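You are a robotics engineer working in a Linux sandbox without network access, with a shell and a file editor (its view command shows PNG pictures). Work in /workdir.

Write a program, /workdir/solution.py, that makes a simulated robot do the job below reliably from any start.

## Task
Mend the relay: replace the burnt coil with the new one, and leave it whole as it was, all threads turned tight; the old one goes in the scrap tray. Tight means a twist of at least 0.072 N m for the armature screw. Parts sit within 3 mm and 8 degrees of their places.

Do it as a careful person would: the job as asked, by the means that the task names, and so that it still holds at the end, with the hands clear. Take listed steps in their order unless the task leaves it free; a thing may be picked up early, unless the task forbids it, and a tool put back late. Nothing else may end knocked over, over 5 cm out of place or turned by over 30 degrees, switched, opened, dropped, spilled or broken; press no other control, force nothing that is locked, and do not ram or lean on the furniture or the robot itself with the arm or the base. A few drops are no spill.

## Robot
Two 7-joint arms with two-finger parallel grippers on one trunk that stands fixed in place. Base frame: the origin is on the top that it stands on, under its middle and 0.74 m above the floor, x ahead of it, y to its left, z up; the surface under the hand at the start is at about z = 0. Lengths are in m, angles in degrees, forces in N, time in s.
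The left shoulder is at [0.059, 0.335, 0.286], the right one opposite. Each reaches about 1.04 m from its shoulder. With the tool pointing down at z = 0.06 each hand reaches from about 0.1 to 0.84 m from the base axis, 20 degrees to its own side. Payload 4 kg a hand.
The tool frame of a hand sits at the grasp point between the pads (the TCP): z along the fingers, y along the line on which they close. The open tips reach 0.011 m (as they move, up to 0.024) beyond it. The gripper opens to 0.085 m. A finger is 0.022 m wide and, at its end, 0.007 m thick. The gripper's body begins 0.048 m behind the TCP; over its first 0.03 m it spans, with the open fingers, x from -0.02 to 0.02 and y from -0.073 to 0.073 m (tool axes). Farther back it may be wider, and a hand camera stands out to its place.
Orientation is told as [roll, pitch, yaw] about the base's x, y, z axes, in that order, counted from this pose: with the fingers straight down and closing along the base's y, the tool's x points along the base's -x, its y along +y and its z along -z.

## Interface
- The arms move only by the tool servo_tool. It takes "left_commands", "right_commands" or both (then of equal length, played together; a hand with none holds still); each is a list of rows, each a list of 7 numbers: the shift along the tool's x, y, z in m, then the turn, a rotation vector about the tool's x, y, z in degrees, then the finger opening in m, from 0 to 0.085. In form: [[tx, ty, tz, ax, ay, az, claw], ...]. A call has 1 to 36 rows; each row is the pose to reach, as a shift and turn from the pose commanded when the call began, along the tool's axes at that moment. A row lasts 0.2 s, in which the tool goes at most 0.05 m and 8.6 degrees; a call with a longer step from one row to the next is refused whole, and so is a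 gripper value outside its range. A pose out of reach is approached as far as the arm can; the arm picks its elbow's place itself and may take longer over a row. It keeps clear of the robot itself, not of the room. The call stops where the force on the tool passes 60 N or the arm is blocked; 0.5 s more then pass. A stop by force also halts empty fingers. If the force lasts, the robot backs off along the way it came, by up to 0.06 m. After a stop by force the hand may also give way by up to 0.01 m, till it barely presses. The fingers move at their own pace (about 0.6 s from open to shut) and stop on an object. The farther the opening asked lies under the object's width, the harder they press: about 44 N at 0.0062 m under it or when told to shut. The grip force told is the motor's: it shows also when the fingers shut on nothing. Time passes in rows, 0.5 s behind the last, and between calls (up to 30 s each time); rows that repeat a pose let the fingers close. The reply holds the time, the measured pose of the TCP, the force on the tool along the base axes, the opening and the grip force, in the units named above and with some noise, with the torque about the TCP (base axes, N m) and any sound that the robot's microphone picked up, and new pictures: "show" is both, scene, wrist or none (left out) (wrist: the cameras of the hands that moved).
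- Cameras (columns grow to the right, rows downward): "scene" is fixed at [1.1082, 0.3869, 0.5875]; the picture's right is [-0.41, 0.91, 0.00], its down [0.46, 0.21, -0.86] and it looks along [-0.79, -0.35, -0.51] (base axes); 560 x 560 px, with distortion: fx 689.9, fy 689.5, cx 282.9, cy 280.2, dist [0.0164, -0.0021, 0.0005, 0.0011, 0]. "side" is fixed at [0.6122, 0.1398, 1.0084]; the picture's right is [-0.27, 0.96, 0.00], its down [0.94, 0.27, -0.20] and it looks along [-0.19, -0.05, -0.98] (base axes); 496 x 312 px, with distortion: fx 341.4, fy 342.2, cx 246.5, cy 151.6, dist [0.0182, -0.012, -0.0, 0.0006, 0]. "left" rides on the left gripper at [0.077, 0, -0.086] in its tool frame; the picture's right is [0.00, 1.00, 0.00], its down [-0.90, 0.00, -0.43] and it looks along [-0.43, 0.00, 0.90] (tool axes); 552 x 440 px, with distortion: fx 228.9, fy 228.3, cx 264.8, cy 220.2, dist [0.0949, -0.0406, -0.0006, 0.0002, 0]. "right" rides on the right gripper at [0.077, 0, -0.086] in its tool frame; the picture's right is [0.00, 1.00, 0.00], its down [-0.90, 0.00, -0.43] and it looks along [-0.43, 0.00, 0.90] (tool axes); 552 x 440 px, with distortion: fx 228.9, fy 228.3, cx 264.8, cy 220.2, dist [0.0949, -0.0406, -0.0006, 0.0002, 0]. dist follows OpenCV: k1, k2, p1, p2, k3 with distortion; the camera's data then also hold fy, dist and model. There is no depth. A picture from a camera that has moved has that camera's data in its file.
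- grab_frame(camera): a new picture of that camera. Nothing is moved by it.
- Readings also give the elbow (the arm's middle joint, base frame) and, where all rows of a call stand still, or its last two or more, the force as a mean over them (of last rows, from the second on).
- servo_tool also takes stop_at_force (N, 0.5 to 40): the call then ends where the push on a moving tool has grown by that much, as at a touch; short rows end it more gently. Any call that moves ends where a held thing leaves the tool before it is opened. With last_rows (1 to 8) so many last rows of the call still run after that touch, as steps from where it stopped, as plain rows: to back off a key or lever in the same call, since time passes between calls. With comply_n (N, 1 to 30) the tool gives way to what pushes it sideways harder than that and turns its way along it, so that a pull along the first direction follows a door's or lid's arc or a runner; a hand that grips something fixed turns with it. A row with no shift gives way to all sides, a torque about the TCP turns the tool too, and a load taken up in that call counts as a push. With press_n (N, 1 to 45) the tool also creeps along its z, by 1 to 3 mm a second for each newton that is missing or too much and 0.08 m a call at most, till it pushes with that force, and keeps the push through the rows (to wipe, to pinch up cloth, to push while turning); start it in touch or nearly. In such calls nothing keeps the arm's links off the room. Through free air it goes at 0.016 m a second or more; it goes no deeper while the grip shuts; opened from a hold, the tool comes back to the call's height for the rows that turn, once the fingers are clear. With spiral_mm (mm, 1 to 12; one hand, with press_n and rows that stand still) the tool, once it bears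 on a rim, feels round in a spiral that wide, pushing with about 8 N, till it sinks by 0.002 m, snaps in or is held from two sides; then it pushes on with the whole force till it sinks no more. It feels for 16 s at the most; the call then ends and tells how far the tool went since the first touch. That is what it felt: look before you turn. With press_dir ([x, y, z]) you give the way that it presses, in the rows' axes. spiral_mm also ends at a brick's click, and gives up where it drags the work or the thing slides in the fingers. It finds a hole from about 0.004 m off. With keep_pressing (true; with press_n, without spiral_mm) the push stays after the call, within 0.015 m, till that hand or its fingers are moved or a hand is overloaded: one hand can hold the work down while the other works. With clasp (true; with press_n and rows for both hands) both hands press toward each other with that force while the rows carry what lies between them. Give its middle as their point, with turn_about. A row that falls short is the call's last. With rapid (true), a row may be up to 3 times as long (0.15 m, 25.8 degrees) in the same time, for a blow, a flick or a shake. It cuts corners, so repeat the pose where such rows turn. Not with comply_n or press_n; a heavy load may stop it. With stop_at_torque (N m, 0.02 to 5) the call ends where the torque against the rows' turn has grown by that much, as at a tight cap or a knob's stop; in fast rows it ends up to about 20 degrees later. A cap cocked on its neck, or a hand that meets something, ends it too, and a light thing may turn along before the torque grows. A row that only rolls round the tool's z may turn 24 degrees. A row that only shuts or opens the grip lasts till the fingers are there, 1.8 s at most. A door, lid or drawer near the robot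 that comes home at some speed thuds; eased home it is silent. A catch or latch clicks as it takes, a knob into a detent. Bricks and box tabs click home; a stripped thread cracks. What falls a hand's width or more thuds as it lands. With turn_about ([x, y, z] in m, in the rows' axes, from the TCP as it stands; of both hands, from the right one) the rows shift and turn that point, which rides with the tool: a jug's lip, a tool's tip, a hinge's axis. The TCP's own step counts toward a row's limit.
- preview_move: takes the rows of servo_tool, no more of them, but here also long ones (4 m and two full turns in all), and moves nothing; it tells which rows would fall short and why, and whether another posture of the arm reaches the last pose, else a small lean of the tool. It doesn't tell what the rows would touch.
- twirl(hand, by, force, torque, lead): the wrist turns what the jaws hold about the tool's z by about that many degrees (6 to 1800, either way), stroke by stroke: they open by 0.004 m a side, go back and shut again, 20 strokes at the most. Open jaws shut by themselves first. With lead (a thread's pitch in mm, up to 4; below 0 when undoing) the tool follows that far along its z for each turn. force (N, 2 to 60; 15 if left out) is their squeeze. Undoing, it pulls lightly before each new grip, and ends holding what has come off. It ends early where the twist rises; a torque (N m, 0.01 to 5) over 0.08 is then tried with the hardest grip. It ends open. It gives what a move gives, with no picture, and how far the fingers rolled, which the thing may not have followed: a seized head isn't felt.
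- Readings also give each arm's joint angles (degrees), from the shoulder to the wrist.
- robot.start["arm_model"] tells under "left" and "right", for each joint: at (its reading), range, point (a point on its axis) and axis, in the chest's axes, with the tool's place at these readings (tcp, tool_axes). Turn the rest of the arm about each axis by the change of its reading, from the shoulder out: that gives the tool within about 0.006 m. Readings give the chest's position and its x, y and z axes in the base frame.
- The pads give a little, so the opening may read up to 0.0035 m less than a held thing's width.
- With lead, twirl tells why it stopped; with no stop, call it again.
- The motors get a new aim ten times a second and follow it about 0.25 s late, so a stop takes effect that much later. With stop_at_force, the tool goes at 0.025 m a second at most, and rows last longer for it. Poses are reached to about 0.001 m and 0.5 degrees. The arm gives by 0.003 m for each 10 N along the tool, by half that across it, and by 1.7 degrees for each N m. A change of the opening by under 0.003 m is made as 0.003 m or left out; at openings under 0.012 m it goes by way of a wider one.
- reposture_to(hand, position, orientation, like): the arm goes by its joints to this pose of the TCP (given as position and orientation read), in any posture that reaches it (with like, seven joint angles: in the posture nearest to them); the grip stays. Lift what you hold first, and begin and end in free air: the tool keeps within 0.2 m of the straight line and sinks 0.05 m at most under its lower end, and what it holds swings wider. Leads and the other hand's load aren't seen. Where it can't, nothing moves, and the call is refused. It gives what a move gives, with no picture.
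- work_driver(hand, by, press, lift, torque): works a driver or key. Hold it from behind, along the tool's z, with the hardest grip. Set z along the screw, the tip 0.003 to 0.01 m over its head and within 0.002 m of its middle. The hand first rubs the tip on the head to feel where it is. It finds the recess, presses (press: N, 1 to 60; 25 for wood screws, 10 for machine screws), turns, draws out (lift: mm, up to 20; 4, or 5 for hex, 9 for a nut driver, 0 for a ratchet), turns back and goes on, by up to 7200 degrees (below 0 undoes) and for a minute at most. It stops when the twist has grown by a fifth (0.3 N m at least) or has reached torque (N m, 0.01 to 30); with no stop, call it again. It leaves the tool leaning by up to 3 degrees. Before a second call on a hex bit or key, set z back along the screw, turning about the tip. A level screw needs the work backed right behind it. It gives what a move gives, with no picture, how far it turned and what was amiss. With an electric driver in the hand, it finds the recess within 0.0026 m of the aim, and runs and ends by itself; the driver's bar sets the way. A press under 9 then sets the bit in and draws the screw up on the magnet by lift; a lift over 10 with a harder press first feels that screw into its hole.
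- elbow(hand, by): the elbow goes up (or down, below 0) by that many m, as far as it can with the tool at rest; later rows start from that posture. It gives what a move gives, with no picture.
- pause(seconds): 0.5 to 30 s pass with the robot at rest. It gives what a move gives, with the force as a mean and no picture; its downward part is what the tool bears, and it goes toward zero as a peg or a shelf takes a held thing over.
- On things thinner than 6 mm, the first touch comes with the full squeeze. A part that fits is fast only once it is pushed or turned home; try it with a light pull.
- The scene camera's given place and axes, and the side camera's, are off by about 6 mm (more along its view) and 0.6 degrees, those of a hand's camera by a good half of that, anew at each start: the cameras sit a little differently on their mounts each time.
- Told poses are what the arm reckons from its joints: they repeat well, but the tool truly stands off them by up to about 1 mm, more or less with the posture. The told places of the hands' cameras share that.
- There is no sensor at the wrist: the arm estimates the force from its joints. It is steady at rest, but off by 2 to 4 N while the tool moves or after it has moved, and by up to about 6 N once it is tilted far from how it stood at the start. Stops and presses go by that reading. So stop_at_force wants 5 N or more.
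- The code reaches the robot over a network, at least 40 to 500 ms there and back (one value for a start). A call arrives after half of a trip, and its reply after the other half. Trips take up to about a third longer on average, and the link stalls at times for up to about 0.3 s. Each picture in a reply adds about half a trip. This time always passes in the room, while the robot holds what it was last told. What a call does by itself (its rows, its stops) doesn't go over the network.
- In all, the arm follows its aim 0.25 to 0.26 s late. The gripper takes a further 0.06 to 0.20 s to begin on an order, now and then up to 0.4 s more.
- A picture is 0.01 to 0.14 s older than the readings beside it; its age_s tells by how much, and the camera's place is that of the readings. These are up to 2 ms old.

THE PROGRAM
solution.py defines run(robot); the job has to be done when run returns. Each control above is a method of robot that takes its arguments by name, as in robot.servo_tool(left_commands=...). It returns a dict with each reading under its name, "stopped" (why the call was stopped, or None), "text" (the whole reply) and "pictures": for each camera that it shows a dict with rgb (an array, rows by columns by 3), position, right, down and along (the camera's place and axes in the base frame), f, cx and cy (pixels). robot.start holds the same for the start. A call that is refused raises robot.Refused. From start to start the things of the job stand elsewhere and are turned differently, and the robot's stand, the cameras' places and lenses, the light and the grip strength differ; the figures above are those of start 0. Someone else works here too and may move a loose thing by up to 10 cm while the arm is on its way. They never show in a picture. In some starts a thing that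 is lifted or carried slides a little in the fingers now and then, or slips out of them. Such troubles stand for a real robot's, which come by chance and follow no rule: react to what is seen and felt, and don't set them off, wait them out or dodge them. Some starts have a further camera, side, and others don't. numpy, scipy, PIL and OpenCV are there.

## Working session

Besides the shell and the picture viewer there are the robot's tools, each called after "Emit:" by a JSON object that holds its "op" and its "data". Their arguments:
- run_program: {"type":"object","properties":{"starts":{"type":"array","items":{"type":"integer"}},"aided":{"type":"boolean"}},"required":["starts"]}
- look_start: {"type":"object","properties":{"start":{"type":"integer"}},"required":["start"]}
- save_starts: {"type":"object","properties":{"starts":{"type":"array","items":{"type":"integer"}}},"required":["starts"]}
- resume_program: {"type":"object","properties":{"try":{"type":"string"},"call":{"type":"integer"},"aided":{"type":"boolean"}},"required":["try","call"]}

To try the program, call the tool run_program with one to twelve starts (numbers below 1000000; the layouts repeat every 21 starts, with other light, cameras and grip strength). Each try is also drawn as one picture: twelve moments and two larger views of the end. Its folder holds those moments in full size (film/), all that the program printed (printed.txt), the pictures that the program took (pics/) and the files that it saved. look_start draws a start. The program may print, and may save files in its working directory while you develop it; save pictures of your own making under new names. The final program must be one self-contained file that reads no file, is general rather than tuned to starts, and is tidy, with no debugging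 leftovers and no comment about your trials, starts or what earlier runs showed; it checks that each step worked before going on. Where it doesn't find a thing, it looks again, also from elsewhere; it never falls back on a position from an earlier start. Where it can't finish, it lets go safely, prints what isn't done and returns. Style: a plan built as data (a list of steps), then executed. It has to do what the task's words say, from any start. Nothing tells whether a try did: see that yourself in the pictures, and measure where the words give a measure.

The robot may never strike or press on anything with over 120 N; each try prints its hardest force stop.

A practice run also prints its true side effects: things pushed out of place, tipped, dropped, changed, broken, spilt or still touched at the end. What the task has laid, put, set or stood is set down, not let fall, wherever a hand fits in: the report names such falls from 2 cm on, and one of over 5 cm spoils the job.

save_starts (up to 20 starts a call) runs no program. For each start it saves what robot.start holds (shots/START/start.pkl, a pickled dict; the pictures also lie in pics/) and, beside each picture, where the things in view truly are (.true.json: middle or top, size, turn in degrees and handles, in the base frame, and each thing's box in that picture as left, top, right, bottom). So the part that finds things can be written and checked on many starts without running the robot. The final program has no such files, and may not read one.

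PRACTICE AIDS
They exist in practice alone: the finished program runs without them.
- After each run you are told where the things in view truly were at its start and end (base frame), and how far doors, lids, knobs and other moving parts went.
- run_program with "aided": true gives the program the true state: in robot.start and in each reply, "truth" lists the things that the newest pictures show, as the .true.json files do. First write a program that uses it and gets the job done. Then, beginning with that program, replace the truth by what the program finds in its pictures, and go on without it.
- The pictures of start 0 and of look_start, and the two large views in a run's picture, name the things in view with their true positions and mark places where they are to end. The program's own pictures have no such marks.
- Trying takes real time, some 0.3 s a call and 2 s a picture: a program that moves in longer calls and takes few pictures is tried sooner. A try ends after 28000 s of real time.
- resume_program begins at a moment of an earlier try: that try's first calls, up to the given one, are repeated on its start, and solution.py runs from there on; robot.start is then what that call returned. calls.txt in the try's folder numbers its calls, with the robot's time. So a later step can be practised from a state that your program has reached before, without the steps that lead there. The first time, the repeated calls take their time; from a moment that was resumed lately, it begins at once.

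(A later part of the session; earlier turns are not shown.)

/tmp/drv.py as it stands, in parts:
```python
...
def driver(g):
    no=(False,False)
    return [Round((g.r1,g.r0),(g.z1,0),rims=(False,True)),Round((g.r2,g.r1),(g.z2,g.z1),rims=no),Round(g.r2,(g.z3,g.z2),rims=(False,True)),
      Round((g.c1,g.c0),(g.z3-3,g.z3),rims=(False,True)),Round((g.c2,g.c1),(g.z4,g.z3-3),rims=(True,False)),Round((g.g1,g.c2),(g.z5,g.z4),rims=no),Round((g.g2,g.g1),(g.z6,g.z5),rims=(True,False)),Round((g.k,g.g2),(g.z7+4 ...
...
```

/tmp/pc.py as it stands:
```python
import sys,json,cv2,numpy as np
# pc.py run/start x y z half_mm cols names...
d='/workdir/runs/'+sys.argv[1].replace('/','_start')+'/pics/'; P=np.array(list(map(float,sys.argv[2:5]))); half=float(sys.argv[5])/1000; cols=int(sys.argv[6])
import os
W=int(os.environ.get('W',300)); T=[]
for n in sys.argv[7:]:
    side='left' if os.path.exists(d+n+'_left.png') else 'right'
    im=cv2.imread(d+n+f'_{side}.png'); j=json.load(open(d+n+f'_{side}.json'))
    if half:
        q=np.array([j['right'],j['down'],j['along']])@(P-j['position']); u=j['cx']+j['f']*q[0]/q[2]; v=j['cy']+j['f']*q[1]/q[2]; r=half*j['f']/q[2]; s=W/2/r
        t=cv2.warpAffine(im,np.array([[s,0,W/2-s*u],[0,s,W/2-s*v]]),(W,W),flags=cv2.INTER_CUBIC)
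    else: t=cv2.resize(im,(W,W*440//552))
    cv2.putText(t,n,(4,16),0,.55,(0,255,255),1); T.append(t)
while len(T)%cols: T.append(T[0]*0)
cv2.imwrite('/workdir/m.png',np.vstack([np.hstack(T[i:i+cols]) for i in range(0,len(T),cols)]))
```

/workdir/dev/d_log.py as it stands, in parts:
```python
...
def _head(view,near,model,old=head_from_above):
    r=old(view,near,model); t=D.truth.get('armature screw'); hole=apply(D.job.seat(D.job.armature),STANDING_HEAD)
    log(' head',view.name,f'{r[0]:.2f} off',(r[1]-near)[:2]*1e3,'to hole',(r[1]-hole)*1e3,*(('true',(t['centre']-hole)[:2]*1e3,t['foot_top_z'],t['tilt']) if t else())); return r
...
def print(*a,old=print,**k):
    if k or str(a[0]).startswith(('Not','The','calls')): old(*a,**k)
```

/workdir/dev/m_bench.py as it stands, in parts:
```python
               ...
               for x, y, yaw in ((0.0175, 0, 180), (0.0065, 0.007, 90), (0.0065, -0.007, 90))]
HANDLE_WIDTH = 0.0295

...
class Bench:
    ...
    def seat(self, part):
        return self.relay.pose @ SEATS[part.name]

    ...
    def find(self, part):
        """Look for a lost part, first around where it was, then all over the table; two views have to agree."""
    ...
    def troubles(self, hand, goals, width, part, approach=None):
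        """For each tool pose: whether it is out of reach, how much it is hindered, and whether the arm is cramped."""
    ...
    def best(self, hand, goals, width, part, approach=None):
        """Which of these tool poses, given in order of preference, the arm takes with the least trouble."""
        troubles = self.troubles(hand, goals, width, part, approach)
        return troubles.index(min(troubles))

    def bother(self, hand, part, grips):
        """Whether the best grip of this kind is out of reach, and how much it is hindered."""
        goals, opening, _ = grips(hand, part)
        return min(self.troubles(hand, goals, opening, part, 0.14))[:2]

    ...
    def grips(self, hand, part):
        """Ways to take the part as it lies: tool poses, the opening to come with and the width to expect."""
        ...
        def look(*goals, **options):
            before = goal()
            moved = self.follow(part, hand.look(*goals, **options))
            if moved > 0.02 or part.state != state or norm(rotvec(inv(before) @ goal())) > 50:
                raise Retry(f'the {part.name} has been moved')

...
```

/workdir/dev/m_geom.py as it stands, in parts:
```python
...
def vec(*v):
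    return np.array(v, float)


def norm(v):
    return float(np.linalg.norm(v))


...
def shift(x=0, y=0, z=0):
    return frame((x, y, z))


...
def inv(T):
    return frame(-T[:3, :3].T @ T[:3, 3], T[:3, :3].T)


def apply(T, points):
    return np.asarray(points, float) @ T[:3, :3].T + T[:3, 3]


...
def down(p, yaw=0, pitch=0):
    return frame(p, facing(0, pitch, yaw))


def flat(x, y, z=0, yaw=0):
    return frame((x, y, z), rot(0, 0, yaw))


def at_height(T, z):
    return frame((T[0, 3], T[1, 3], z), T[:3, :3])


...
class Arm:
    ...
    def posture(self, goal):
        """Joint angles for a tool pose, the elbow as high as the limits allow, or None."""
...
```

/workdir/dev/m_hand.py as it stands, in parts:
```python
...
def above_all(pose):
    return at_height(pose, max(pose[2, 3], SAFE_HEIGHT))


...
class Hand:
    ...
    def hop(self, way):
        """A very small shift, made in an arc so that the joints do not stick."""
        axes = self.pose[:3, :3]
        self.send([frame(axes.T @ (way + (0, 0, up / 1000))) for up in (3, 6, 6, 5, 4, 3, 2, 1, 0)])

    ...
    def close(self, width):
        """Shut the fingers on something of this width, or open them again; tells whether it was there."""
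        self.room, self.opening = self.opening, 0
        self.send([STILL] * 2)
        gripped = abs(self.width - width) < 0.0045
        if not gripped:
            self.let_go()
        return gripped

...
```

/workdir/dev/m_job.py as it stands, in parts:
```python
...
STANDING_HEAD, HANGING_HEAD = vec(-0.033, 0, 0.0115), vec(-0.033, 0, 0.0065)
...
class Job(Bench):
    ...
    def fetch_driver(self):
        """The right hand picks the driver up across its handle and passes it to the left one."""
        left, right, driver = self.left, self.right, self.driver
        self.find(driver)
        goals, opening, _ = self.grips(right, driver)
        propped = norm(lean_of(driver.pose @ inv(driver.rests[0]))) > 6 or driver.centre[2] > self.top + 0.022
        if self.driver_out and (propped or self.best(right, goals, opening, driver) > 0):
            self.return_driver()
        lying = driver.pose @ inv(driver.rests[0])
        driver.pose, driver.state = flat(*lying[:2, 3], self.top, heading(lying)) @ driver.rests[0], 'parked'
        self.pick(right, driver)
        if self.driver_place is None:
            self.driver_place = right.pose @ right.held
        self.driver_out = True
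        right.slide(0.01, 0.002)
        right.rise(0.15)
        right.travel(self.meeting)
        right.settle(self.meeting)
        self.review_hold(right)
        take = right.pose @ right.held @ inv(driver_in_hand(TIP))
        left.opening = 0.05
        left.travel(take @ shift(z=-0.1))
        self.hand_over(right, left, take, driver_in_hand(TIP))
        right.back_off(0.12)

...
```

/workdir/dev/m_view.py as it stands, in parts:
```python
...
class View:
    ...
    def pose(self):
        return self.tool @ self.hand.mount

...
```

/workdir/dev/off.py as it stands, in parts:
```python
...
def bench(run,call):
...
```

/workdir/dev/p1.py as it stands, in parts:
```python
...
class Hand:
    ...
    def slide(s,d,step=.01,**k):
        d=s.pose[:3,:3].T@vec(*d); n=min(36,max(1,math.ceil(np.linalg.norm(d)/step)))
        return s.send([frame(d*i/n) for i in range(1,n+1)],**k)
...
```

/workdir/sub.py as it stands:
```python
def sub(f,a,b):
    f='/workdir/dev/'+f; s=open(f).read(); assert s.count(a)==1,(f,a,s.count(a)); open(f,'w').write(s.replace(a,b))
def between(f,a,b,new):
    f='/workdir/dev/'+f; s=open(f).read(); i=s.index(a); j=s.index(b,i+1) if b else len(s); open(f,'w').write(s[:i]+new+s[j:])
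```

```bash
cd /workdir && grep -h "  head [0-9]" runs/051_start94/log.txt | head -16; echo; grep -h "  head [0-9]" runs/047_start77/log.txt | head -14; cat dev/x_on2.py | head -60; cat dev/x_in.py | head -60; cat dev/x_stuck.py
```

```text
[405 t972]  head 093_head_off 0.85 off [-1.1 -0.1] to hole [-0.64  0.5   4.  ] true [0.51 1.04] [0.08, 0.093] 1
[407 t976]  head 094_head_off 0.85 off [-1.1 -0.1] to hole [-0.34 -0.4   3.7 ] true [0.51 0.04] [0.08, 0.093] 1
[409 t979]  head 095_head_off 0.86 off [-1.1 -0.1] to hole [ 0.06 -0.3   3.6 ] true [1.51 0.04] [0.08, 0.093] 1
[411 t983]  head 096_head_off 0.85 off [-1.1 -0.1] to hole [0.06 0.9  3.7 ] true [1.51 1.04] [0.08, 0.093] 1
[413 t986]  head 097_head_off 0.86 off [-1.1 -0.1] to hole [-0.14 -0.5   4.5 ] true [1.51 0.04] [0.081, 0.094] 1
[415 t990]  head 098_head_off 0.86 off [-1.1 -0.1] to hole [ 0.16 -0.1   3.6 ] true [1.51 0.04] [0.08, 0.093] 1
[417 t993]  head 099_head_off 0.70 off [-2.8  1.1] to hole [-1.64  0.9   0.8 ] true [ 1.51 -3.96] [0.077, 0.09] 0
[419 t995]  head 100_head_off 0.71 off [-0.5 -5.2] to hole [ 0.36 -5.3   3.7 ] true [ 1.51 -3.96] [0.08, 0.093] 0
[421 t998]  head 101_head_off 0.70 off [-2.8  1.1] to hole [-1.84  0.9   1.2 ] true [ 1.51 -3.96] [0.077, 0.09] 0
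[423 t1001]  head 102_head_off 0.69 off [-2.8  1.1] to hole [-1.64  1.    3.3 ] true [ 2.51 -3.96] [0.08, 0.093] 0
[425 t1004]  head 103_head_off 0.71 off [-2.7  1.2] to hole [-0.44  0.5   4.5 ] true [ 3.51 -4.96] [0.081, 0.094] 0
[427 t1008]  head 104_head_off 0.72 off [-0.3 -5.2] to hole [ 1.56 -6.1   3.7 ] true [ 2.51 -4.96] [0.08, 0.093] 0
[429 t1011]  head 105_head_off 0.72 off [-0.3 -5.2] to hole [-0.54 -5.9   3.9 ] true [ 0.51 -4.96] [0.08, 0.093] 0
[431 t1015]  head 106_head_off 0.74 off [-0.3 -5.2] to hole [-0.94 -5.3   4.3 ] true [ 0.51 -4.96] [0.08, 0.093] 0
[433 t1018]  head 107_head_off 0.71 off [-0.2 -5.3] to hole [-0.64 -5.4   1.  ] true [ 0.51 -4.96] [0.077, 0.09] 0
[435 t1021]  head 108_head_off 0.70 off [ 0.3 -5.2] to hole [-0.84 -5.4   0.  ] true [-0.49 -3.96] [0.077, 0.091] 4

[369 t1062]  head 081_head_off 0.85 off [ 0.6 -0.1] to hole [0.52 0.02 3.53] true [0.21 0.03] [0.08, 0.093] 0
[371 t1066]  head 082_head_off 0.84 off [ 0.5 -0.1] to hole [ 0.52 -0.08  4.03] true [0.21 0.03] [0.08, 0.093] 0
[373 t1071]  head 083_head_off 0.84 off [ 0.5 -0.1] to hole [0.12 0.32 3.93] true [0.21 1.03] [0.08, 0.093] 0
[375 t1076]  head 084_head_off 0.82 off [ 0.5 -0.2] to hole [-0.18 -0.48  3.53] true [-0.79  0.03] [0.08, 0.093] 0
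[377 t1080]  head 085_head_off 0.83 off [ 0.5 -0.2] to hole [0.22 0.22 3.43] true [0.21 1.03] [0.08, 0.093] 0
[379 t1084]  head 086_head_off 0.85 off [ 0.5 -0.2] to hole [-0.18 -0.18  4.33] true [-0.79  0.03] [0.08, 0.094] 0
[381 t1089]  head 087_head_off 0.75 off [-0.8  0.8] to hole [-1.48  1.02  0.83] true [-1.79  1.03] [0.077, 0.09] 0
[383 t1092]  head 088_head_off 0.76 off [-0.8  0.8] to hole [-1.38  1.12  3.43] true [-1.79  1.03] [0.08, 0.093] 0
[385 t1097]  head 089_head_off 0.76 off [-0.8  0.8] to hole [-0.08  0.22  3.93] true [0.21 0.03] [0.08, 0.093] 0
[387 t1101]  head 090_head_off 0.74 off [-0.8  0.8] to hole [ 0.52 -0.08  3.73] true [0.21 0.03] [0.08, 0.093] 0
[389 t1105]  head 091_head_off 0.75 off [-1.4  0.5] to hole [-0.08 -0.18  1.03] true [0.21 0.03] [0.077, 0.09] 0
[391 t1109]  head 092_head_off 0.67 off [-1.3  0. ] to hole [-0.08 -0.68  0.  ] true [0.21 0.03] [0.076, 0.089] 0
[396 t1118]  head 093_head_off 0.77 off [-0.1 -0.8] to hole [-0.02 -0.62  0.  ] true [0.21 0.03] [0.076, 0.089] 0

KEEP=('take the armature off','put the armature on','take the hands clear')

def go(job):
    global MOST_SETBACKS
    MOST_SETBACKS=6
    keep=[s for s in PLAN if s[0] in KEEP]
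    PLAN[:]=keep; carry_on(job,0)
def go(job):
    left=job.left; S='armature screw'; hole=apply(job.seat(job.armature),STANDING_HEAD)
    def show(tag):
        v=left.look(); near=apply(job.armature.pose,(-.033,0,.0065)); near[2]=max(near[2],hole[2])
        sc,head=_head.__defaults__[0](v,near,job.head_picture)
        t=D.truth[S]
        log(tag,'hand',left.pose[:3,3]*1e3,'screw',t['centre'],t['foot_top_z'],t['tilt'],t['yaw'],f'{sc:.2f} inhand',(head-near)[:2]*1e3,'to hole',(head-hole)*1e3)
        return head,near
    show('start')
    for d in ((1.2,0),(0,1.2),(0,-1.2),(-1.2,0),(2,0),(0,2),(-2,0),(0,-2),(-1.5,1.5)):
        for _ in range(4):
            head,near=show('  aim')
            e=vec(*((hole-head)[:2]+vec(*d)/1000),0.111-left.pose[2,3])
            if norm(e[:2])<0.0003: break
            left.hop(0.8*e)
        log('offset',d); first=head-near
        for i in range(4):
            left.slide(-0.001,0.0005); head,near=show('  down')
            if norm((head-near-first)[:2])>.0014: break
        left.slide(0.111-left.pose[2,3],0.001)

def wide(self, hole):
    view, near = self.left.look(), apply(self.armature.pose, HANGING_HEAD)
    near[2] = max(near[2], hole[2])
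    disc = np.linalg.norm(grid(0.0045, 0.0001), axis=1).reshape(91,91) < 0.0045
    score, head = best_match(view, near+(0,0,.003), 0.009, self.head_picture, disc)
    t=D.truth.get('armature screw'); log(' wide',view.name,f'{score:.2f}',(head-near)*1e3,(head-hole)*1e3,t['centre'],t['foot_top_z'],t['tilt'])
    return (vec(*t['centre'])-(.475,.07,0)) * (1, 1, 0)
def go(job):
    left,arm=job.left,job.armature
    def say(t):
        left.look(); s=D.truth.get('armature screw'); a=D.truth.get('relay armature')
        log('STATE',t,D.last,left.pose[:3,3]*1e3,left.read('wrist_force'),s and (s['centre'],s['foot_top_z'],s['tilt']),a and (a['centre'],a['yaw'],a['tilt']))
    try:
        job.pick(left,arm); left.slide(.008,.001); say('lifted')
        seat=job.seat(arm); hole=apply(seat,STANDING_HEAD)
        for i in range(5):
            off=wide(job,hole)
            if norm(off)<.0004: break
            left.hop(-.8*off)
        for i in range(12):
            left.slide(-.001,.0005); say('down')
            if left.read('wrist_force')[2]>3.5: break
        for i in range(9):
            left.send([frame(left.pose[:3,:3].T@(0,-.00025*k,0)) for k in (1,2,3,4)]); say(f'side {i}')
        left.slide(.01,.001); say('up')
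    except Exception as e: log('EXC',repr(e),traceback.format_exc()[-600:])
```

```bash
cd /workdir && cat > solution.py <<'EOF'
def run(robot):
    s=robot.start
    for k in ('left_position','left_orientation','left_gripper_width','right_position','right_orientation','right_gripper_width','right_finger_force','right_wrist_force'): print(k,s[k])
    r=robot.grab_frame(camera='right'); r=robot.grab_frame(camera='scene')
    t=r.get('truth') or []
    if isinstance(t,dict): t=t['things']
    print([(x['centre'],x['yaw'],x['tilt']) for x in t if 'driver' in x['name']])
    for i in range(2):
        r=robot.servo_tool(right_commands=[[0,0,0,0,0,0,0]]*3); print(r['right_gripper_width'],r['right_finger_force'],r['stopped'])
EOF
```

```text
(no output)
```

Emit:
{"op": "resume_program", "data": {"try": "055_start110", "call": 371, "aided": true}}

```text
start 110: the program ran to its end; ended at 936 s after 4 calls; force stops 0; side effects: relay driver is still touched; picture: runs/056_start110/film.png
truly, at the start (base frame, m): coil middle [0.692, 0.152, 0.029], turned 61.0 degrees; relay armature middle [0.502, 0.12, 0.084], turned 180.0 degrees; armature screw middle [0.475, 0.12, 0.077], turned 180.0 degrees; relay cover middle [0.5, 0.12, 0.06], turned 180.0 degrees; burnt coil middle [0.506, 0.12, 0.053], turned 180.0 degrees; scrap tray top [0.229, -0.014, 0.004], turned -163.0 degrees; leaflet middle [0.63, -0.154, 0.133], turned 163.0 degrees; kitting board middle [0.721, 0.184, 0.008], turned 178.0 degrees; scrap tray middle [0.229, -0.014, 0.015], turned -163.0 degrees; cross screwdriver middle [0.187, 0.122, 0.015], turned -6.0 degrees
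truly, at the end (base frame, m): coil middle [0.692, 0.152, 0.029], turned 61.0 degrees; relay armature middle [0.502, 0.12, 0.084], turned 180.0 degrees; armature screw middle [0.475, 0.12, 0.082], turned -30.0 degrees; relay cover middle [0.601, 0.344, 0.036], turned 175.0 degrees; burnt coil middle [0.506, 0.12, 0.053], turned 180.0 degrees; scrap tray top [0.229, -0.014, 0.004], turned -163.0 degrees; cross screwdriver middle [0.353, 0.269, 0.13], turned -77.0 degrees; scrap tray middle [0.229, -0.014, 0.015], turned -163.0 degrees; kitting board middle [0.721, 0.184, 0.008], turned 178.0 degrees
left_position [0.3457, 0.3044, 0.17]
left_orientation [41.6, 0.0, -172.1]
left_gripper_width 0.0313
right_position [0.3492, 0.2704, 0.1483]
right_orientation [0.0, -45.3, 98.2]
right_gripper_width 0.0244
right_finger_force 33.4
right_wrist_force [-1.4, 0.3, 1.6]
[([0.353, 0.269, 0.13], -77.0, 80)]
0.0244 32.6 None
0.0244 32.8 None
```

```bash
cd /workdir; ls runs/056_start110/pics | tail -5; python - <<'EOF'
import cv2,glob,numpy as np
r=cv2.imread(sorted(glob.glob('/workdir/runs/056_start110/pics/*right.png'))[-1]); s=cv2.imread(sorted(glob.glob('/workdir/runs/056_start110/pics/*scene.png'))[-1])
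s=cv2.resize(s,None,fx=700/s.shape[0],fy=700/s.shape[0]); r=cv2.resize(r,None,fx=700/r.shape[0],fy=700/r.shape[0])
cv2.imwrite('/workdir/m.png',np.hstack([r,s]))
EOF
grep -h -B14 "close right True 0.0257" runs/054_start97/log.txt | cut -c1-160; for d in runs/054_* runs/051_* runs/047_*; do grep -h -A3 " close right" $d/log.txt | grep -A2 "\-4[456]\.[0-9], 9" | grep "close\|INHAND\|SLIDE" | cut -c1-110; done | head -70
```

```text
419_right.json
419_right.png
420_scene.json
420_scene.png
[899 t2027] SLIDE cross screwdriver right [15.31 -0.98 10.34] belief [13.55 -0.   14.56] yaw -82.0 tilt 45 z 0.132
[903 t2038] SLIDE cross screwdriver right [ 53.21 -93.97  55.45] belief [13.55 -0.   14.56] yaw -11.0 tilt 89 z 0.013
[903 t2038] TEXT ['heard: thud']
[903 t2038] STOPPED stopped in row 7 (right hand): the held thing left the tool; the commanded pose is now the measured one
[903 t2038] TROUBLE Slipped the driver slipped from the right hand ['return_driver:2001', 'bring:1455', 'hover:1446', 'carry:1442', 'move:254', 'play:246', 'sen
[903 t2038] == recover
[904 t2040] AT cross screwdriver [0.303, 0.234, 0.013] yaw -11.0 tilt 79
[905 t2042] == return_driver
[910 t2052]  match driver lost 203_find 0.60 d [0.08 0.01 0.  ] err [ 0.97 -3.03  0.46] yaw -2.9 tilt 0/79
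[910 t2052]  search driver 203_find 0.60 [303.97 230.97  13.46] err [ 0.97 -3.03  0.46] yaw -2.9 tilt 0/79
[913 t2058]  match driver lost 204_find 0.70 d [-0.71 -0.39  0.  ] err [ 0.26 -3.42  0.46] yaw -3.3 tilt 0/79
[918 t2068]  match driver loose 205_pick 0.69 d [-0.33  0.15  0.  ] err [-0.07 -3.27  0.46] yaw -3.5 tilt 0/79
[919 t2073]  match driver loose 206_pick 0.66 d [-2.8   0.77  0.  ] err [-2.87 -2.5   0.46] yaw -3.6 tilt 0/79
[923 t2079]  match driver loose 207_pick 0.75 d [-0.16 -0.    0.  ] err [-3.04 -2.5   0.46] yaw -3.7 tilt 0/79
[924 t2081]  close right True 0.0257 [0.1, 1.1, 1.7] [0.1, 0.2, 165.4] q [ 69.  56.   1.  69.  -1.  55. -83.]
[201 t562]  close right True 0.028 [-3.4, 2.3, -0.3] [0.3, -45.1, 97.8] q [ 42.  39.  -5. 102. -77.  32. -62.]
[580 t1485]  close right True 0.0284 [-3.6, 0.4, 0.7] [0.1, -44.9, 98.0] q [  12.   55.  -58.  101. -142.  -14
[208 t528]  close right True 0.0285 [-1.6, -2.2, -0.2] [0.0, -44.6, 98.1] q [ 42.  39.  -6. 101. -74.  31. -64
[557 t1282]  close right True 0.0275 [-1.0, -2.0, 1.8] [0.4, -44.9, 97.9] q [ 42.  39.  -6. 101. -75.  32. -64
[244 t644]  close right True 0.0273 [-0.6, -2.8, -4.3] [0.2, -45.0, 97.7] q [ 41.  39.  -8. 102. -76.  30. -63
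[248 t655] SLIDE cross screwdriver right [15.95 -0.62 10.92] belief [18.59 -0.   14.56] yaw 31.0 tilt 1 z 0.13
[655 t1606]  close right True 0.0276 [0.9, -0.6, -3.3] [0.4, -44.9, 97.7] q [ 42.  39.  -6. 102. -76.  31. -63
[252 t650]  close right True 0.0272 [-2.4, -0.2, 0.6] [0.1, -44.9, 98.2] q [ 42.  39.  -5. 102. -76.  32. -62.
[253 t651] SLIDE cross screwdriver right [11.18 -0.23 17.93] belief [20.   -0.   14.56] yaw -83.0 tilt 128 z 0
[660 t1594]  close right True 0.0272 [-1.5, 1.9, -0.5] [-0.1, -45.0, 98.3] q [ 42.  39.  -5. 102. -76.  32. -6
[661 t1595] SLIDE cross screwdriver right [15.61  0.69 11.39] belief [19.34 -0.   14.56] yaw -85.0 tilt 48 z 0
[197 t535]  close right True 0.0284 [-0.2, 0.6, 2.3] [0.3, -44.8, 98.1] q [ 42.  39.  -5. 102. -76.  32. -63.]
[512 t1259]  close right True 0.028 [-1.0, -0.5, 1.3] [0.2, -44.7, 98.3] q [ 42.  39.  -6. 102. -75.  32. -64.
[204 t614]  close right True 0.0285 [2.6, -0.2, 0.2] [-0.2, -45.3, 98.1] q [ 46.  43.  -7.  94. -71.  30. -71.
[212 t635] SLIDE cross screwdriver right [21.23 -0.45 12.36] belief [20.   -0.   14.56] yaw -36.0 tilt 1 z 0.0
[542 t1508]  close right True 0.0281 [1.2, -0.9, -0.8] [0.0, -44.7, 98.0] q [ 47.  42.  -5.  94. -70.  30. -73
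[196 t568]  close right True 0.0281 [-1.6, 1.5, 4.9] [0.0, -44.7, 97.7] q [ 41.  39.  -7. 102. -76.  30. -63.]
[542 t1424]  close right True 0.0281 [0.0, -0.6, 5.4] [-0.3, -44.8, 98.2] q [ 42.  39.  -7. 102. -76.  30. -62
[216 t616]  close right True 0.0275 [2.0, 1.2, -0.2] [0.0, -45.0, 98.0] q [ 46.  43.  -6.  94. -71.  30. -72.]
[534 t1420]  close right True 0.0282 [3.2, -1.6, 0.4] [0.3, -45.2, 97.7] q [ 46.  43.  -6.  94. -71.  30. -72.
[198 t526]  close right True 0.0281 [-0.5, -1.5, -0.9] [0.1, -45.0, 97.8] q [ 42.  39.  -6. 102. -76.  31. -62
[523 t1281]  close right True 0.0276 [-0.8, -1.8, -0.4] [0.0, -45.1, 98.0] q [ 42.  39.  -5. 102. -77.  32. -6
[259 t628]  close right True 0.0272 [2.0, 0.1, 1.8] [-0.1, -45.1, 98.3] q [ 41.  40.  -7. 102. -76.  31. -62.]
[260 t630] SLIDE cross screwdriver right [14.13 -0.97 10.67] belief [13.36 -0.   14.56] yaw -82.0 tilt 45 z 0.
[542 t1232]  close right True 0.0275 [0.1, 0.4, 1.3] [-0.4, -45.0, 98.6] q [ 42.  40.  -7. 102. -76.  31. -62.
[898 t2026]  close right True 0.0272 [0.8, 2.1, 1.2] [0.1, -45.0, 97.9] q [ 42.  39.  -6. 102. -76.  31. -62.]
[899 t2027] SLIDE cross screwdriver right [15.31 -0.98 10.34] belief [13.55 -0.   14.56] yaw -82.0 tilt 45 z 0
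[903 t2038] SLIDE cross screwdriver right [ 53.21 -93.97  55.45] belief [13.55 -0.   14.56] yaw -11.0 tilt 89 
[205 t516]  close right True 0.028 [2.7, -3.2, -1.3] [0.5, -45.1, 97.7] q [ 42.  39.  -6. 102. -76.  32. -62.]
[538 t1221]  close right True 0.028 [0.1, -5.9, 0.6] [0.5, -44.8, 97.8] q [ 42.  39.  -6. 102. -76.  31. -63.]
[302 t774]  close right True 0.0273 [-1.9, -1.8, 3.6] [0.0, -44.6, 98.0] q [ 47.  43.  -6.  94. -70.  30. -73.
[303 t776] SLIDE cross screwdriver right [14.33 -0.85 11.88] belief [13.5  -0.   14.56] yaw -82.0 tilt 45 z 0.
[737 t1777]  close right True 0.0273 [-2.3, -2.2, 2.0] [0.1, -45.1, 98.2] q [ 46.  43.  -6.  94. -71.  30. -71
[738 t1779] SLIDE cross screwdriver right [15.02 -0.31 10.03] belief [13.46 -0.   14.56] yaw -81.0 tilt 45 z 0
[226 t603]  close right True 0.0281 [1.4, 0.8, -0.4] [0.0, -45.1, 98.0] q [ 42.  39.  -6. 102. -76.  31. -62.]
[630 t1542]  close right True 0.0278 [1.1, -2.0, 0.0] [0.1, -44.9, 97.5] q [ 42.  39.  -6. 102. -77.  31. -62.
[240 t636]  close right True 0.0284 [1.5, 0.3, 2.9] [0.3, -45.2, 97.8] q [ 42.  39.  -6. 102. -76.  31. -62.]
[644 t1586]  close right True 0.0284 [1.5, -1.6, 2.2] [0.3, -44.9, 97.7] q [ 42.  39.  -7. 102. -76.  31. -63.
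[251 t672]  close right True 0.028 [-1.3, -0.3, 4.3] [-0.1, -44.8, 98.4] q [ 42.  39.  -7. 102. -75.  31. -62.
[430 t1087]  close right True 0.0284 [-0.2, -1.9, 3.2] [0.1, -45.0, 97.9] q [ 42.  39.  -6. 102. -76.  31. -62
[866 t2110]  close right True 0.028 [-0.4, -2.0, 3.7] [0.1, -45.1, 98.1] q [ 41.  39.  -7. 102. -76.  31. -62.
[213 t552]  close right True 0.028 [0.1, -0.5, 2.1] [0.4, -44.9, 97.7] q [ 42.  39.  -6. 102. -75.  32. -63.]
[604 t1412]  close right True 0.0276 [-3.2, 0.3, 1.3] [0.1, -45.0, 98.1] q [ 42.  39.  -6. 102. -76.  32. -62.
[605 t1414] SLIDE cross screwdriver right [18.15  0.14 11.06] belief [20.   -0.   14.56] yaw -82.0 tilt 45 z 0
[266 t708]  close right True 0.028 [-1.1, -0.2, -0.5] [-0.5, -45.0, 98.4] q [ 41.  39.  -8. 102. -76.  30. -62
[719 t1759]  close right True 0.0276 [1.7, -0.8, 0.3] [0.4, -45.1, 97.6] q [ 42.  39.  -5. 102. -77.  32. -62.
[402 t988]  close right True 0.0271 [2.2, 1.0, -2.1] [0.1, -44.9, 97.8] q [ 47.  42.  -4.  94. -72.  31. -72.]
[403 t990] SLIDE cross screwdriver right [13.81 -1.65 10.78] belief [14.39 -0.   14.56] yaw -82.0 tilt 45 z 0.
[1768 t3938]  close right True 0.0271 [0.0, 1.2, 0.9] [-0.1, -44.9, 98.1] q [ 46.  43.  -6.  94. -71.  30. -72
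[1769 t3940] SLIDE cross screwdriver right [14.23 -1.54  9.54] belief [14.67 -0.   14.56] yaw -82.0 tilt 45 z 
[229 t571]  close right True 0.0272 [0.3, -1.0, 0.8] [0.6, -44.9, 97.6] q [ 48.  43.  -3.  94. -72.  32. -71.]
[230 t573] SLIDE cross screwdriver right [17.67 -0.46 10.88] belief [20.   -0.   14.56] yaw -82.0 tilt 45 z 0.
[723 t1634]  close right True 0.0272 [1.0, -0.3, 0.5] [0.1, -44.9, 98.1] q [ 47.  43.  -4.  94. -71.  31. -72.
[724 t1635] SLIDE cross screwdriver right [14.39 -0.18 11.05] belief [15.68 -0.   14.56] yaw -84.0 tilt 45 z 0
[190 t586]  close right True 0.0276 [-2.2, 0.6, -1.4] [0.3, -44.9, 98.1] q [ 41.  40.  -7. 101. -74.  31. -64.
[515 t1443]  close right True 0.0279 [1.0, 0.8, -0.8] [-0.3, -45.2, 98.1] q [ 42.  39.  -5. 102. -77.  32. -61
[232 t591]  close right True 0.0284 [4.0, -1.3, -0.9] [-0.2, -45.1, 97.8] q [ 42.  39.  -6. 102. -77.  31. -61
[648 t1509]  close right True 0.0274 [1.3, 0.0, 0.5] [0.1, -44.7, 98.4] q [ 42.  39.  -5. 102. -75.  32. -63.]
[649 t1510] SLIDE cross screwdriver right [13.79 -0.69 11.09] belief [13.82 -0.   14.56] yaw -82.0 tilt 45 z 0
[243 t655]  close right True 0.0279 [0.4, 0.7, 2.7] [0.1, -44.8, 97.8] q [ 42.  39.  -6. 102. -76.  31. -63.]
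[575 t1428]  close right True 0.0279 [2.7, 0.0, -0.5] [0.3, -45.0, 97.9] q [ 42.  39.  -7. 102. -76.  31. -63.
[242 t625]  close right True 0.0272 [0.2, -2.6, 0.5] [0.0, -45.1, 98.1] q [ 42.  39.  -6. 102. -76.  31. -62.]
[243 t626] SLIDE cross screwdriver right [13.52  0.67 10.85] belief [13.81 -0.   14.56] yaw -81.0 tilt 45 z 0.
[596 t1394]  close right True 0.028 [0.7, -2.1, 2.4] [0.0, -45.4, 98.1] q [ 42.  39.  -6. 102. -77.  31. -61.]
[597 t1395] SLIDE cross screwdriver right [21.2   0.   11.02] belief [19.88 -0.   14.56] yaw -82.0 tilt 45 z 0
[274 t682]  close right True 0.0273 [-1.1, 1.4, 0.5] [0.4, -45.2, 97.6] q [ 41.  40.  -7. 102. -76.  31. -63.]
[275 t684] SLIDE cross screwdriver right [14.98 -2.36 11.97] belief [17.37 -0.   14.56] yaw -82.0 tilt 45 z 0.
[278 t693] SLIDE cross screwdriver right [18.07 -0.28 10.64] belief [17.37 -0.   14.56] yaw 32.0 tilt 1 z 0.13
[287 t690]  close right True 0.0272 [1.3, 0.0, 0.2] [0.0, -44.9, 98.0] q [ 42.  39.  -6. 102. -76.  31. -62.]
[288 t691] SLIDE cross screwdriver right [16.5   1.23 11.41] belief [13.2  -0.   14.56] yaw -85.0 tilt 48 z 0.
```

View /workdir/m.png

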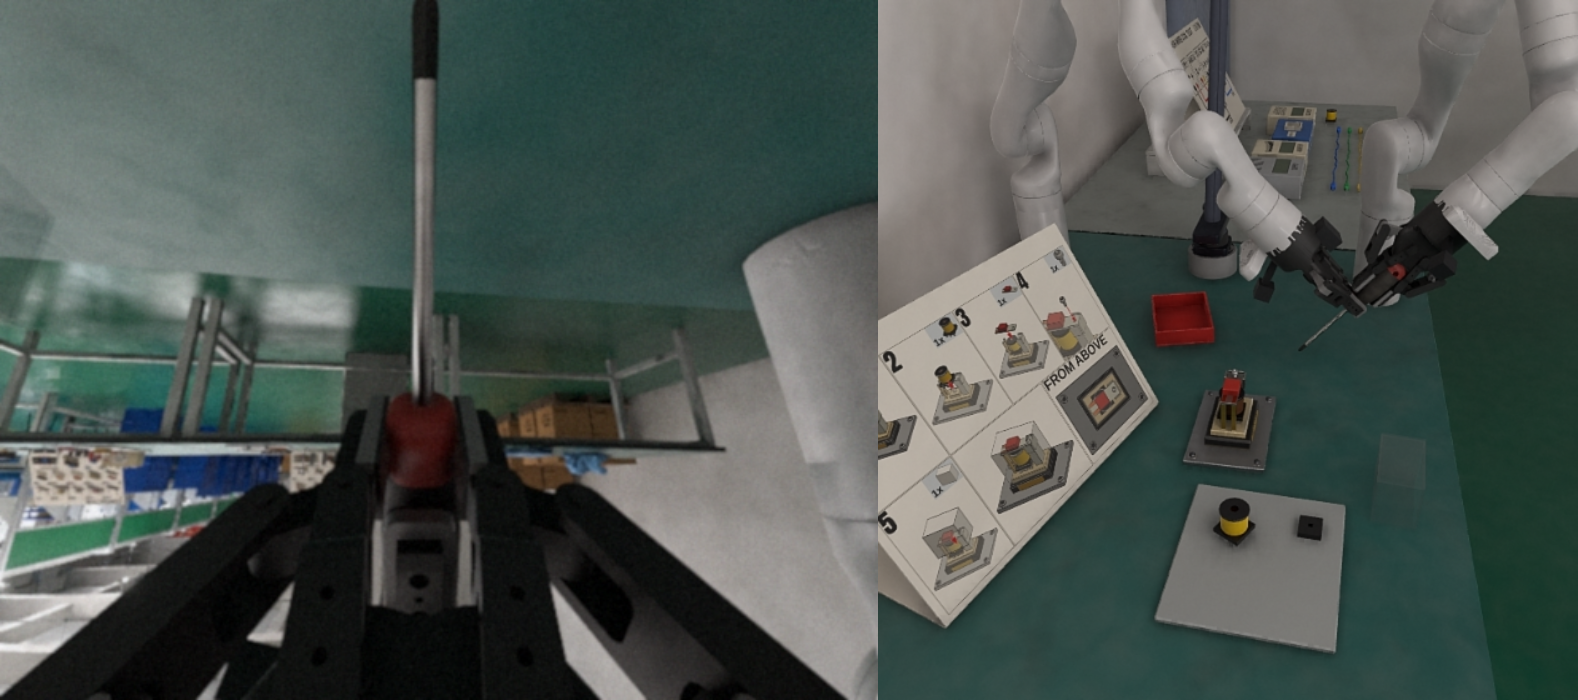

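```bash
cd /workdir && cat dev/off.py; cat > /tmp/e3.py <<'EOF'
from sub import *
sub('m_hand.py', "gripped = abs(self.width - width) < 0.0045", "gripped = -0.006 < self.width - width < 0.0045")
sub('m_bench.py', "HANDLE_WIDTH = 0.0295", "HANDLE_WIDTH = 0.0285")
EOF
./py /tmp/e3.py; grep -h " close " runs/0[45]*/log.txt | awk '{printf "%s %s %.3f\n",$4,$5,$6}' | sort | uniq -c
```

```text
from lab2 import *
import types
def bench(run,call):
    d='/workdir/runs/'+run.replace('/','_start')
    f=open(d+'/states.pkl','rb')
    while True:
        n,st=pickle.load(f)
        if n>=call: break
    b=Off(); b.failed_grips=[]
    for k,(a,p) in st['parts'].items(): b.parts[k].state,b.parts[k].pose=a,p
    model=pickle.load(open(d+'/model.pkl','rb'))
    for side in('left','right'):
        h=Hand.__new__(Hand); h.side=side; h.arm=Arm(model,side); vars(h).update(st['hands'][side]); h.part=h.part and b.parts[h.part]; setattr(b,side,h)
    return b
if __name__=='__main__':
  b=bench('049/73',197); left=b.left; screw=b.screw
  P=screw.pose@inv(left.held); print(P)
  foot = flat(*screw.centre[:2], b.top, heading(P))
  goals = [foot @ flat(0, 0, 0.005, yaw) @ turn(y=-50) @ inv(foot) @ P for yaw in (0, 90, -90, 180)]
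  print(b.troubles(left,goals,.0087,screw))
  for g in goals: print(g[:3,2], left.arm.posture(g), b.relief(screw,.006).sunk(apply(g,hand_points(.0087))))
      1 left False 0.016
      1 left False 0.020
      1 left False 0.060
      1 left True 0.004
      7 left True 0.009
      3 left True 0.013
    151 left True 0.022
    113 left True 0.029
      4 left True 0.030
      5 left True 0.032
      1 left True 0.033
     65 left True 0.034
     22 left True 0.035
     58 left True 0.036
      1 left True 0.037
     75 left True 0.055
      9 left True 0.056
      6 left True 0.070
      1 left True 0.071
      5 right False 0.085
      3 right True 0.025
      8 right True 0.026
     38 right True 0.027
    192 right True 0.028
      9 right True 0.029
      3 right True 0.030
```

```bash
cd /workdir && cat > /tmp/e3.py <<'EOF'
from sub import *
sub('m_hand.py', "gripped = -0.006 < self.width - width < 0.0045", "gripped = -0.0065 < self.width - width < 0.0045")
sub('m_bench.py', "HANDLE_WIDTH = 0.0285", "HANDLE_WIDTH = 0.029")
EOF
./py /tmp/e3.py; ./mk; cat dev/lab2.py | head -30; grep -l "right False" runs/0[45]*/log.txt; cat > /tmp/fz.py <<'EOF'
from off import *
b=bench('054/106',60); d=b.driver; R,L=b.right,b.left
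def state(x,y,yaw):
    d.pose=flat(x,y,b.top,yaw)@d.rests[0]; d.state='loose'
    goals,op,_=b.grips(R,d)
    t0=b.troubles(R,goals,op,d); t1=b.troubles(R,goals,op,d,.14)
    return t0.index(min(t0)),t1.index(min(t1)),t0[0],t1[0],min(t1)
print(state(.354,.307,-97)); print(state(.354,.307,83))
EOF
./py /tmp/fz.py
```

```text
2167 solution.py
smoke ok
import os; os.environ['MODS']='geom hand shape view parts find bench job'
from lab import *
TN={'screw':'armature screw','cover':COV,'armature':ARM,'burnt coil':OLD,'new coil':NEW,'driver':DRV,'tray':'scrap tray'}
class Off(Job):
    def __init__(s):
        s.parts=make_parts(); s.relay,s.cover,s.armature,s.screw,s.burnt,s.coil,s.driver,s.tray=s.parts.values(); s.overviews=[]
def load(run,n):
    """view number n of a run, with a bench in the state of that moment"""
    f=glob.glob(f"/workdir/runs/{run.replace('/','_start')}/S_{n:03d}_*.pkl")[0]; d=raw(f); h=FH(d['side']); L=d['last']
    h.mount=d['mount']; h.pose=frame(L[h.side+'_position']-d['offset'],facing(*L[h.side+'_orientation'])); h.width=L[h.side+'_gripper_width']
    v=View(d['pic'],h); v.truth=d['truth']; v.name=d['name']; v.extra=d; v.last=L; b=Off()
    for k,(st,P) in d['state'].items(): b.parts[k].state,b.parts[k].pose=st,P
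    return v,b
def err(part,pose,v):
    t=v.truth.get(TN.get(part.name))
    if t is None or pose is None: return ''
    lying=pose@inv(part.rests[0])
    return f"err {((apply(pose,part.middle)-t['centre'])*1e3).round(1)} yaw {wrap(heading(lying)-t['yaw'],min(part.period,180)):.1f} tilt {math.degrees(math.acos(np.clip(lying[2,2],-1,1))):.0f}/{t['tilt']}"
runs/044_start66/log.txt
(0, 7, (False, 0, np.False_), (True, 0, np.False_), (False, 0, np.False_))
(0, 0, (False, 0, np.False_), (False, 0, np.False_), (False, 0, np.False_))
```

```bash
cd /workdir && cat >> /tmp/fz.py <<'EOF'
print(R.arm.limit.T)
d.pose=flat(.354,.307,b.top,-97)@d.rests[0]
g=b.grips(R,d)[0][0]
for z in (.026,.08,.12,.16,.18,.2): print(z,R.arm.posture(at_height(g,z)))
import collections
for h in (R,L):
  bad=collections.Counter(); n=0
  rng=np.random.default_rng(0)
  for i in range(400):
    p=vec(rng.uniform(.2,.6),rng.uniform(-.05,.33),rng.choice([.03,.18])); yaw=rng.uniform(-180,180)
    if .3<norm(p[:2]-h.arm.shoulder[:2])<.72:
        n+=1
        if h.arm.posture(down(p,yaw)) is None: print(h.side,p.round(2),round(yaw))
  print(n)
EOF
./py /tmp/fz.py
```

```text
(0, 7, (False, 0, np.False_), (True, 0, np.False_), (False, 0, np.False_))
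(0, 0, (False, 0, np.False_), (False, 0, np.False_), (False, 0, np.False_))
[[-175. -126. -175.    2. -175. -117. -175.]
 [ 175.  126.  175.  145.  175.  117.  175.]]
0.026 [  65.57   76.39    0.     22.63   -0.     80.98 -162.58]
0.08 [  65.57   74.33    0.     17.47   -0.     88.19 -162.58]
0.12 [  65.57   75.47    0.      7.54   -0.     96.97 -162.58]
0.16 None
0.18 None
0.2 None
right [0.52 0.2  0.18] 153
right [0.55 0.19 0.18] -121
right [0.41 0.29 0.18] -48
right [0.58 0.16 0.18] 152
right [0.51 0.22 0.18] 56
right [0.43 0.28 0.18] -42
right [0.56 0.17 0.18] 146
347
332
```

```bash
cd /workdir && grep -n "0\.14\b\|approach\|self\.best(" dev/m_bench.py dev/m_job.py; W=150 ./lg 054/98 | grep -A16 "== fit_armature"
```

```text
dev/m_bench.py:183:        touch = touches[self.best(left, touches, 0, self.cover)]
dev/m_bench.py:255:    def troubles(self, hand, goals, width, part, approach=None):
dev/m_bench.py:260:            way = [goal] if approach is None else [goal, above_all(goal @ shift(z=-approach))]
dev/m_bench.py:268:    def best(self, hand, goals, width, part, approach=None):
dev/m_bench.py:270:        troubles = self.troubles(hand, goals, width, part, approach)
dev/m_bench.py:276:        return min(self.troubles(hand, goals, opening, part, 0.14))[:2]
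dev/m_bench.py:343:        choice = 0 if proper else self.best(hand, goals, opening, part, 0.14)
dev/m_bench.py:356:        hand.go(goal() @ shift(z=-0.14))
dev/m_bench.py:361:            look(goal() @ shift(z=-0.14))
dev/m_job.py:90:            goal = goals[self.best(left, goals, WIDE, None)]
dev/m_job.py:204:        goal = goals[self.best(left, goals, left.width, screw, 0)]
dev/m_job.py:363:        if self.driver_out and (propped or self.best(right, goals, opening, driver) > 0):
[321 t755] == fit_armature
[325 t768] match armature parked 069_pick 0.83 d [-0.45 0.03 0.] err [1.19 -0.76 0.51] yaw -0.5 tilt 0/0
[326 t773] match armature parked 070_pick 0.87 d [0.01 0.09 0.] err [1.65 -0.7 0.51] yaw 0.1 tilt 0/0
[332 t782] match armature parked 071_pick 0.85 d [-0.14 0.29 0.] err [1.5 -0.49 0.51] yaw -0.0 tilt 0/0
[336 t790] close left True 0.022 [0.2, -0.8, 0.7] [-0.5, -0.2, -0.2] q [19. 36. -4. 121. 5. 23. 154.]
[336 t790] hole 071_pick 0.68 [-2. 0.]
[337 t792] INHAND relay armature left [7.71 -0.05 20.46] belief [6.43 0. 18.97] yaw 180.0 tilt 0 z 0.018
[341 t801] head 073_head_off 0.75 off [-0.1 0.2] to hole [-0.47 0.22 4.25] true [-0.84 0.74] [0.08, 0.093] 1
[343 t804] head 074_head_off 0.75 off [-0.1 0.2] to hole [-0.17 0.12 4.05] true [-0.84 0.74] [0.08, 0.093] 1
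[345 t807] head 075_head_off 0.81 off [-0.5 0.1] to hole [-0.44 0.02 0.5] true [-0.84 0.74] [0.076, 0.089] 0
[347 t809] head 076_head_off 0.71 off [-0.5 0.2] to hole [-0.57 0.02 0.] true [-0.84 0.74] [0.076, 0.089] 0
[348 t812] lower armature 1.0 [509.5 68.5] q [28. 40. -4. 88. 4. 52. 147.] err [1.17 -0.41 1.5] yaw -0.2 tilt 0/1
[349 t812] head 077_head_off 0.82 off [-0.9 0.5] to hole [-0.57 -0.08 0.] true [-0.84 0.74] [0.076, 0.089] 0
[350 t814] AT relay armature [0.502, 0.069, 0.084] yaw 180.0 tilt 0
[352 t817] match armature fitted 078_release 0.79 d [0.79 -0.93 0.] err [1.63 -0.65 0.5] yaw -0.3 tilt 0/0
[352 t817] hole 078_release 0.71 [2. 0.6]
[352 t817] == tighten_screw
```

```bash
cd /workdir && cat > /tmp/e4.py <<'EOF'
from sub import *
sub('m_bench.py', "def troubles(self, hand, goals, width, part, approach=None):", "def troubles(self, hand, goals, width, part, approach):")
sub('m_bench.py', "way = [goal] if approach is None else [goal, above_all(goal @ shift(z=-approach))]", "way = goal, above_all(goal @ shift(z=-approach))")
sub('m_bench.py', "def best(self, hand, goals, width, part, approach=None):", "def best(self, hand, goals, width, part, approach=0):")
sub('m_bench.py', "part, 0.14))[:2]", "part, APPROACH))[:2]")
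sub('m_bench.py', "opening, part, 0.14)\n", "opening, part, APPROACH)\n")
sub('m_bench.py', "hand.go(goal() @ shift(z=-0.14))", "hand.go(goal() @ shift(z=-APPROACH))")
sub('m_bench.py', "look(goal() @ shift(z=-0.14))", "look(goal() @ shift(z=-APPROACH))")
sub('m_bench.py', "HANDLE_WIDTH = 0.029\n", "HANDLE_WIDTH = 0.029\nAPPROACH = 0.14\n")
sub('m_job.py', "left.width, screw, 0)]", "left.width, screw)]")
sub('m_job.py', "self.best(right, goals, opening, driver) > 0", "self.best(right, goals, opening, driver, APPROACH) > 0")
sub('m_job.py', """            self.find(driver)
            if self.bother(right, driver, self.grips)[0]:""", """            self.find(driver)
            driver.state = 'loose'
            if self.bother(right, driver, self.grips)[0]:""")
EOF
./py /tmp/e4.py; cat > dev/x_kick.py <<'EOF'
def go(job):
    left=job.left; S='armature screw'; hole=apply(job.seat(job.armature),STANDING_HEAD)
    goal=job.seat(job.armature)@inv(left.held); rng=np.random.default_rng(SEED)
    def show():
        v=left.look(); near=apply(job.armature.pose,HANGING_HEAD); near[2]=max(near[2],hole[2])
        sc,head=_head.__defaults__[0](v,near,job.head_picture); t=D.truth[S]
        return dict(n=v.name[:3],sc=sc,inp=(head-near)[:2]*1e3,to=(head-hole)[:2]*1e3,z=(left.pose-goal)[2,3]*1e3,hand=(left.pose-goal)[:2,3]*1e3,
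                    true=(vec(*t['centre'])-near)[:2]*1e3,foot=t['foot_top_z'][0]*1e3,tilt=t['tilt'],yaw=t['yaw'])
    def txt(s): return f"{s['n']} z{s['z']:.1f} to{s['to'].round(1)} in{s['inp'].round(1)} f{s['foot']:.0f} t{s['tilt']} y{s['yaw']:.0f} s{s['sc']:.2f}"
    s=show()
    for i in range(N):
        a=rng.uniform(0,6.283); r=RADII[i%len(RADII)]; want=vec(math.cos(a),math.sin(a))*r
        now=s['to']+(left.pose-goal)[:2,3]*1e3-s['hand']
        left.hop(vec(*((want-now)*.0009),goal[2,3]+.009-left.pose[2,3]))
        s0=show(); step=STEPS[(i//len(RADII))%len(STEPS)]; out=[]
        for h in HEIGHTS:
            left.slide(goal[2,3]+h-left.pose[2,3],step); s=show(); out.append(s)
        log('TRY',i,step,txt(s0),*['| '+txt(s)+f" jump {norm(s['inp']-s0['inp']):.1f}" for s in out])
        left.slide(goal[2,3]+.009-left.pose[2,3],.001)
        if norm(s['true'])>4.2: log('JAM',s['true']); break
SEED,N,RADII,STEPS,HEIGHTS=1,60,(0,0,.6),(.0005,),(.006,)
EOF
./mkx 054/98 343 x_kick.py
```

```text
2304 solution.py
smoke ok
```

Emit:
{"op": "resume_program", "data": {"try": "054_start98", "call": 343, "aided": true}}

```text
start 98: the program ran to its end; ended at 813 s after 6 calls; force stops 0; side effects: relay armature is still touched; picture: runs/057_start98/film.png
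truly, at the start (base frame, m): coil middle [0.624, 0.076, 0.021], turned 51.0 degrees; relay armature middle [0.502, 0.07, 0.084], turned 180.0 degrees; armature screw middle [0.475, 0.07, 0.077], turned 180.0 degrees; relay cover middle [0.5, 0.07, 0.06], turned 180.0 degrees; burnt coil middle [0.506, 0.07, 0.053], turned 180.0 degrees; scrap tray top [0.288, -0.022, 0.004], turned -164.0 degrees; leaflet middle [0.458, -0.235, 0.133], turned -175.0 degrees; scrap tray middle [0.288, -0.022, 0.015], turned -164.0 degrees
truly, at the end (base frame, m): coil middle [0.506, 0.07, 0.053], turned -1.0 degrees; relay armature middle [0.502, 0.07, 0.092], turned 180.0 degrees; armature screw middle [0.47, 0.069, 0.086], turned -95.0 degrees; relay cover middle [0.619, 0.269, 0.036], turned 180.0 degrees; burnt coil middle [0.303, -0.019, 0.025], turned -164.0 degrees; scrap tray top [0.288, -0.023, 0.004], turned -164.0 degrees; scrap tray middle [0.288, -0.023, 0.015], turned -164.0 degrees; kitting board middle [0.78, 0.03, 0.008], turned 180.0 degrees; leaflet middle [0.458, -0.235, 0.133], turned -175.0 degrees; cross screwdriver middle [0.155, 0.168, 0.015], turned 24.0 degrees
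calls 6 time 812.8
```

```bash
cd /workdir; grep "TRY\|JAM" runs/057_start98/log.txt; ls runs/057_start98/pics/*.png | tail -3; W=400 python /tmp/pc.py 057/98 0.475 0.07 0.09 18 3 $(ls runs/057_start98/pics/*left.png | tail -3 | xargs -n1 basename | cut -d_ -f1)
```

```text
[5 t812] TRY 0 0.0005 005 z9.3 to[ 0.2 -0.1] in[0.  0.2] f80 t1 y-110 s0.77 | 006 z6.0 to[-5.  -1.2] in[-4.9 -0.8] f77 t1 y-95 s0.72 jump 5.0
[6 t813] JAM [-4.74  0.12]
runs/057_start98/pics/389_left.png
runs/057_start98/pics/391_left.png
runs/057_start98/pics/393_left.png
```

View /workdir/m.png

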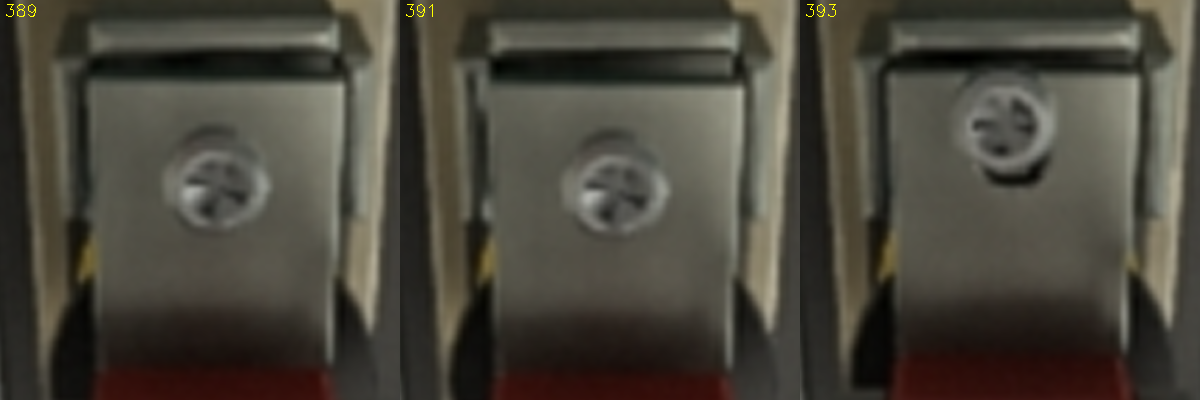

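```bash
cd /workdir && sed -i '$d' dev/x_kick.py && echo 'SEED,N,RADII,STEPS,HEIGHTS=1,8,(0,0,.6),(.0005,),(.0083,.0077,.0072,.0068,.0064,.006,.0055,.005)' >> dev/x_kick.py && sed -i "s/'| '+txt/'\\\\n      | '+txt/" dev/x_kick.py && ./mkx 054/98 343 x_kick.py
```

```text
2304 solution.py
smoke ok
```

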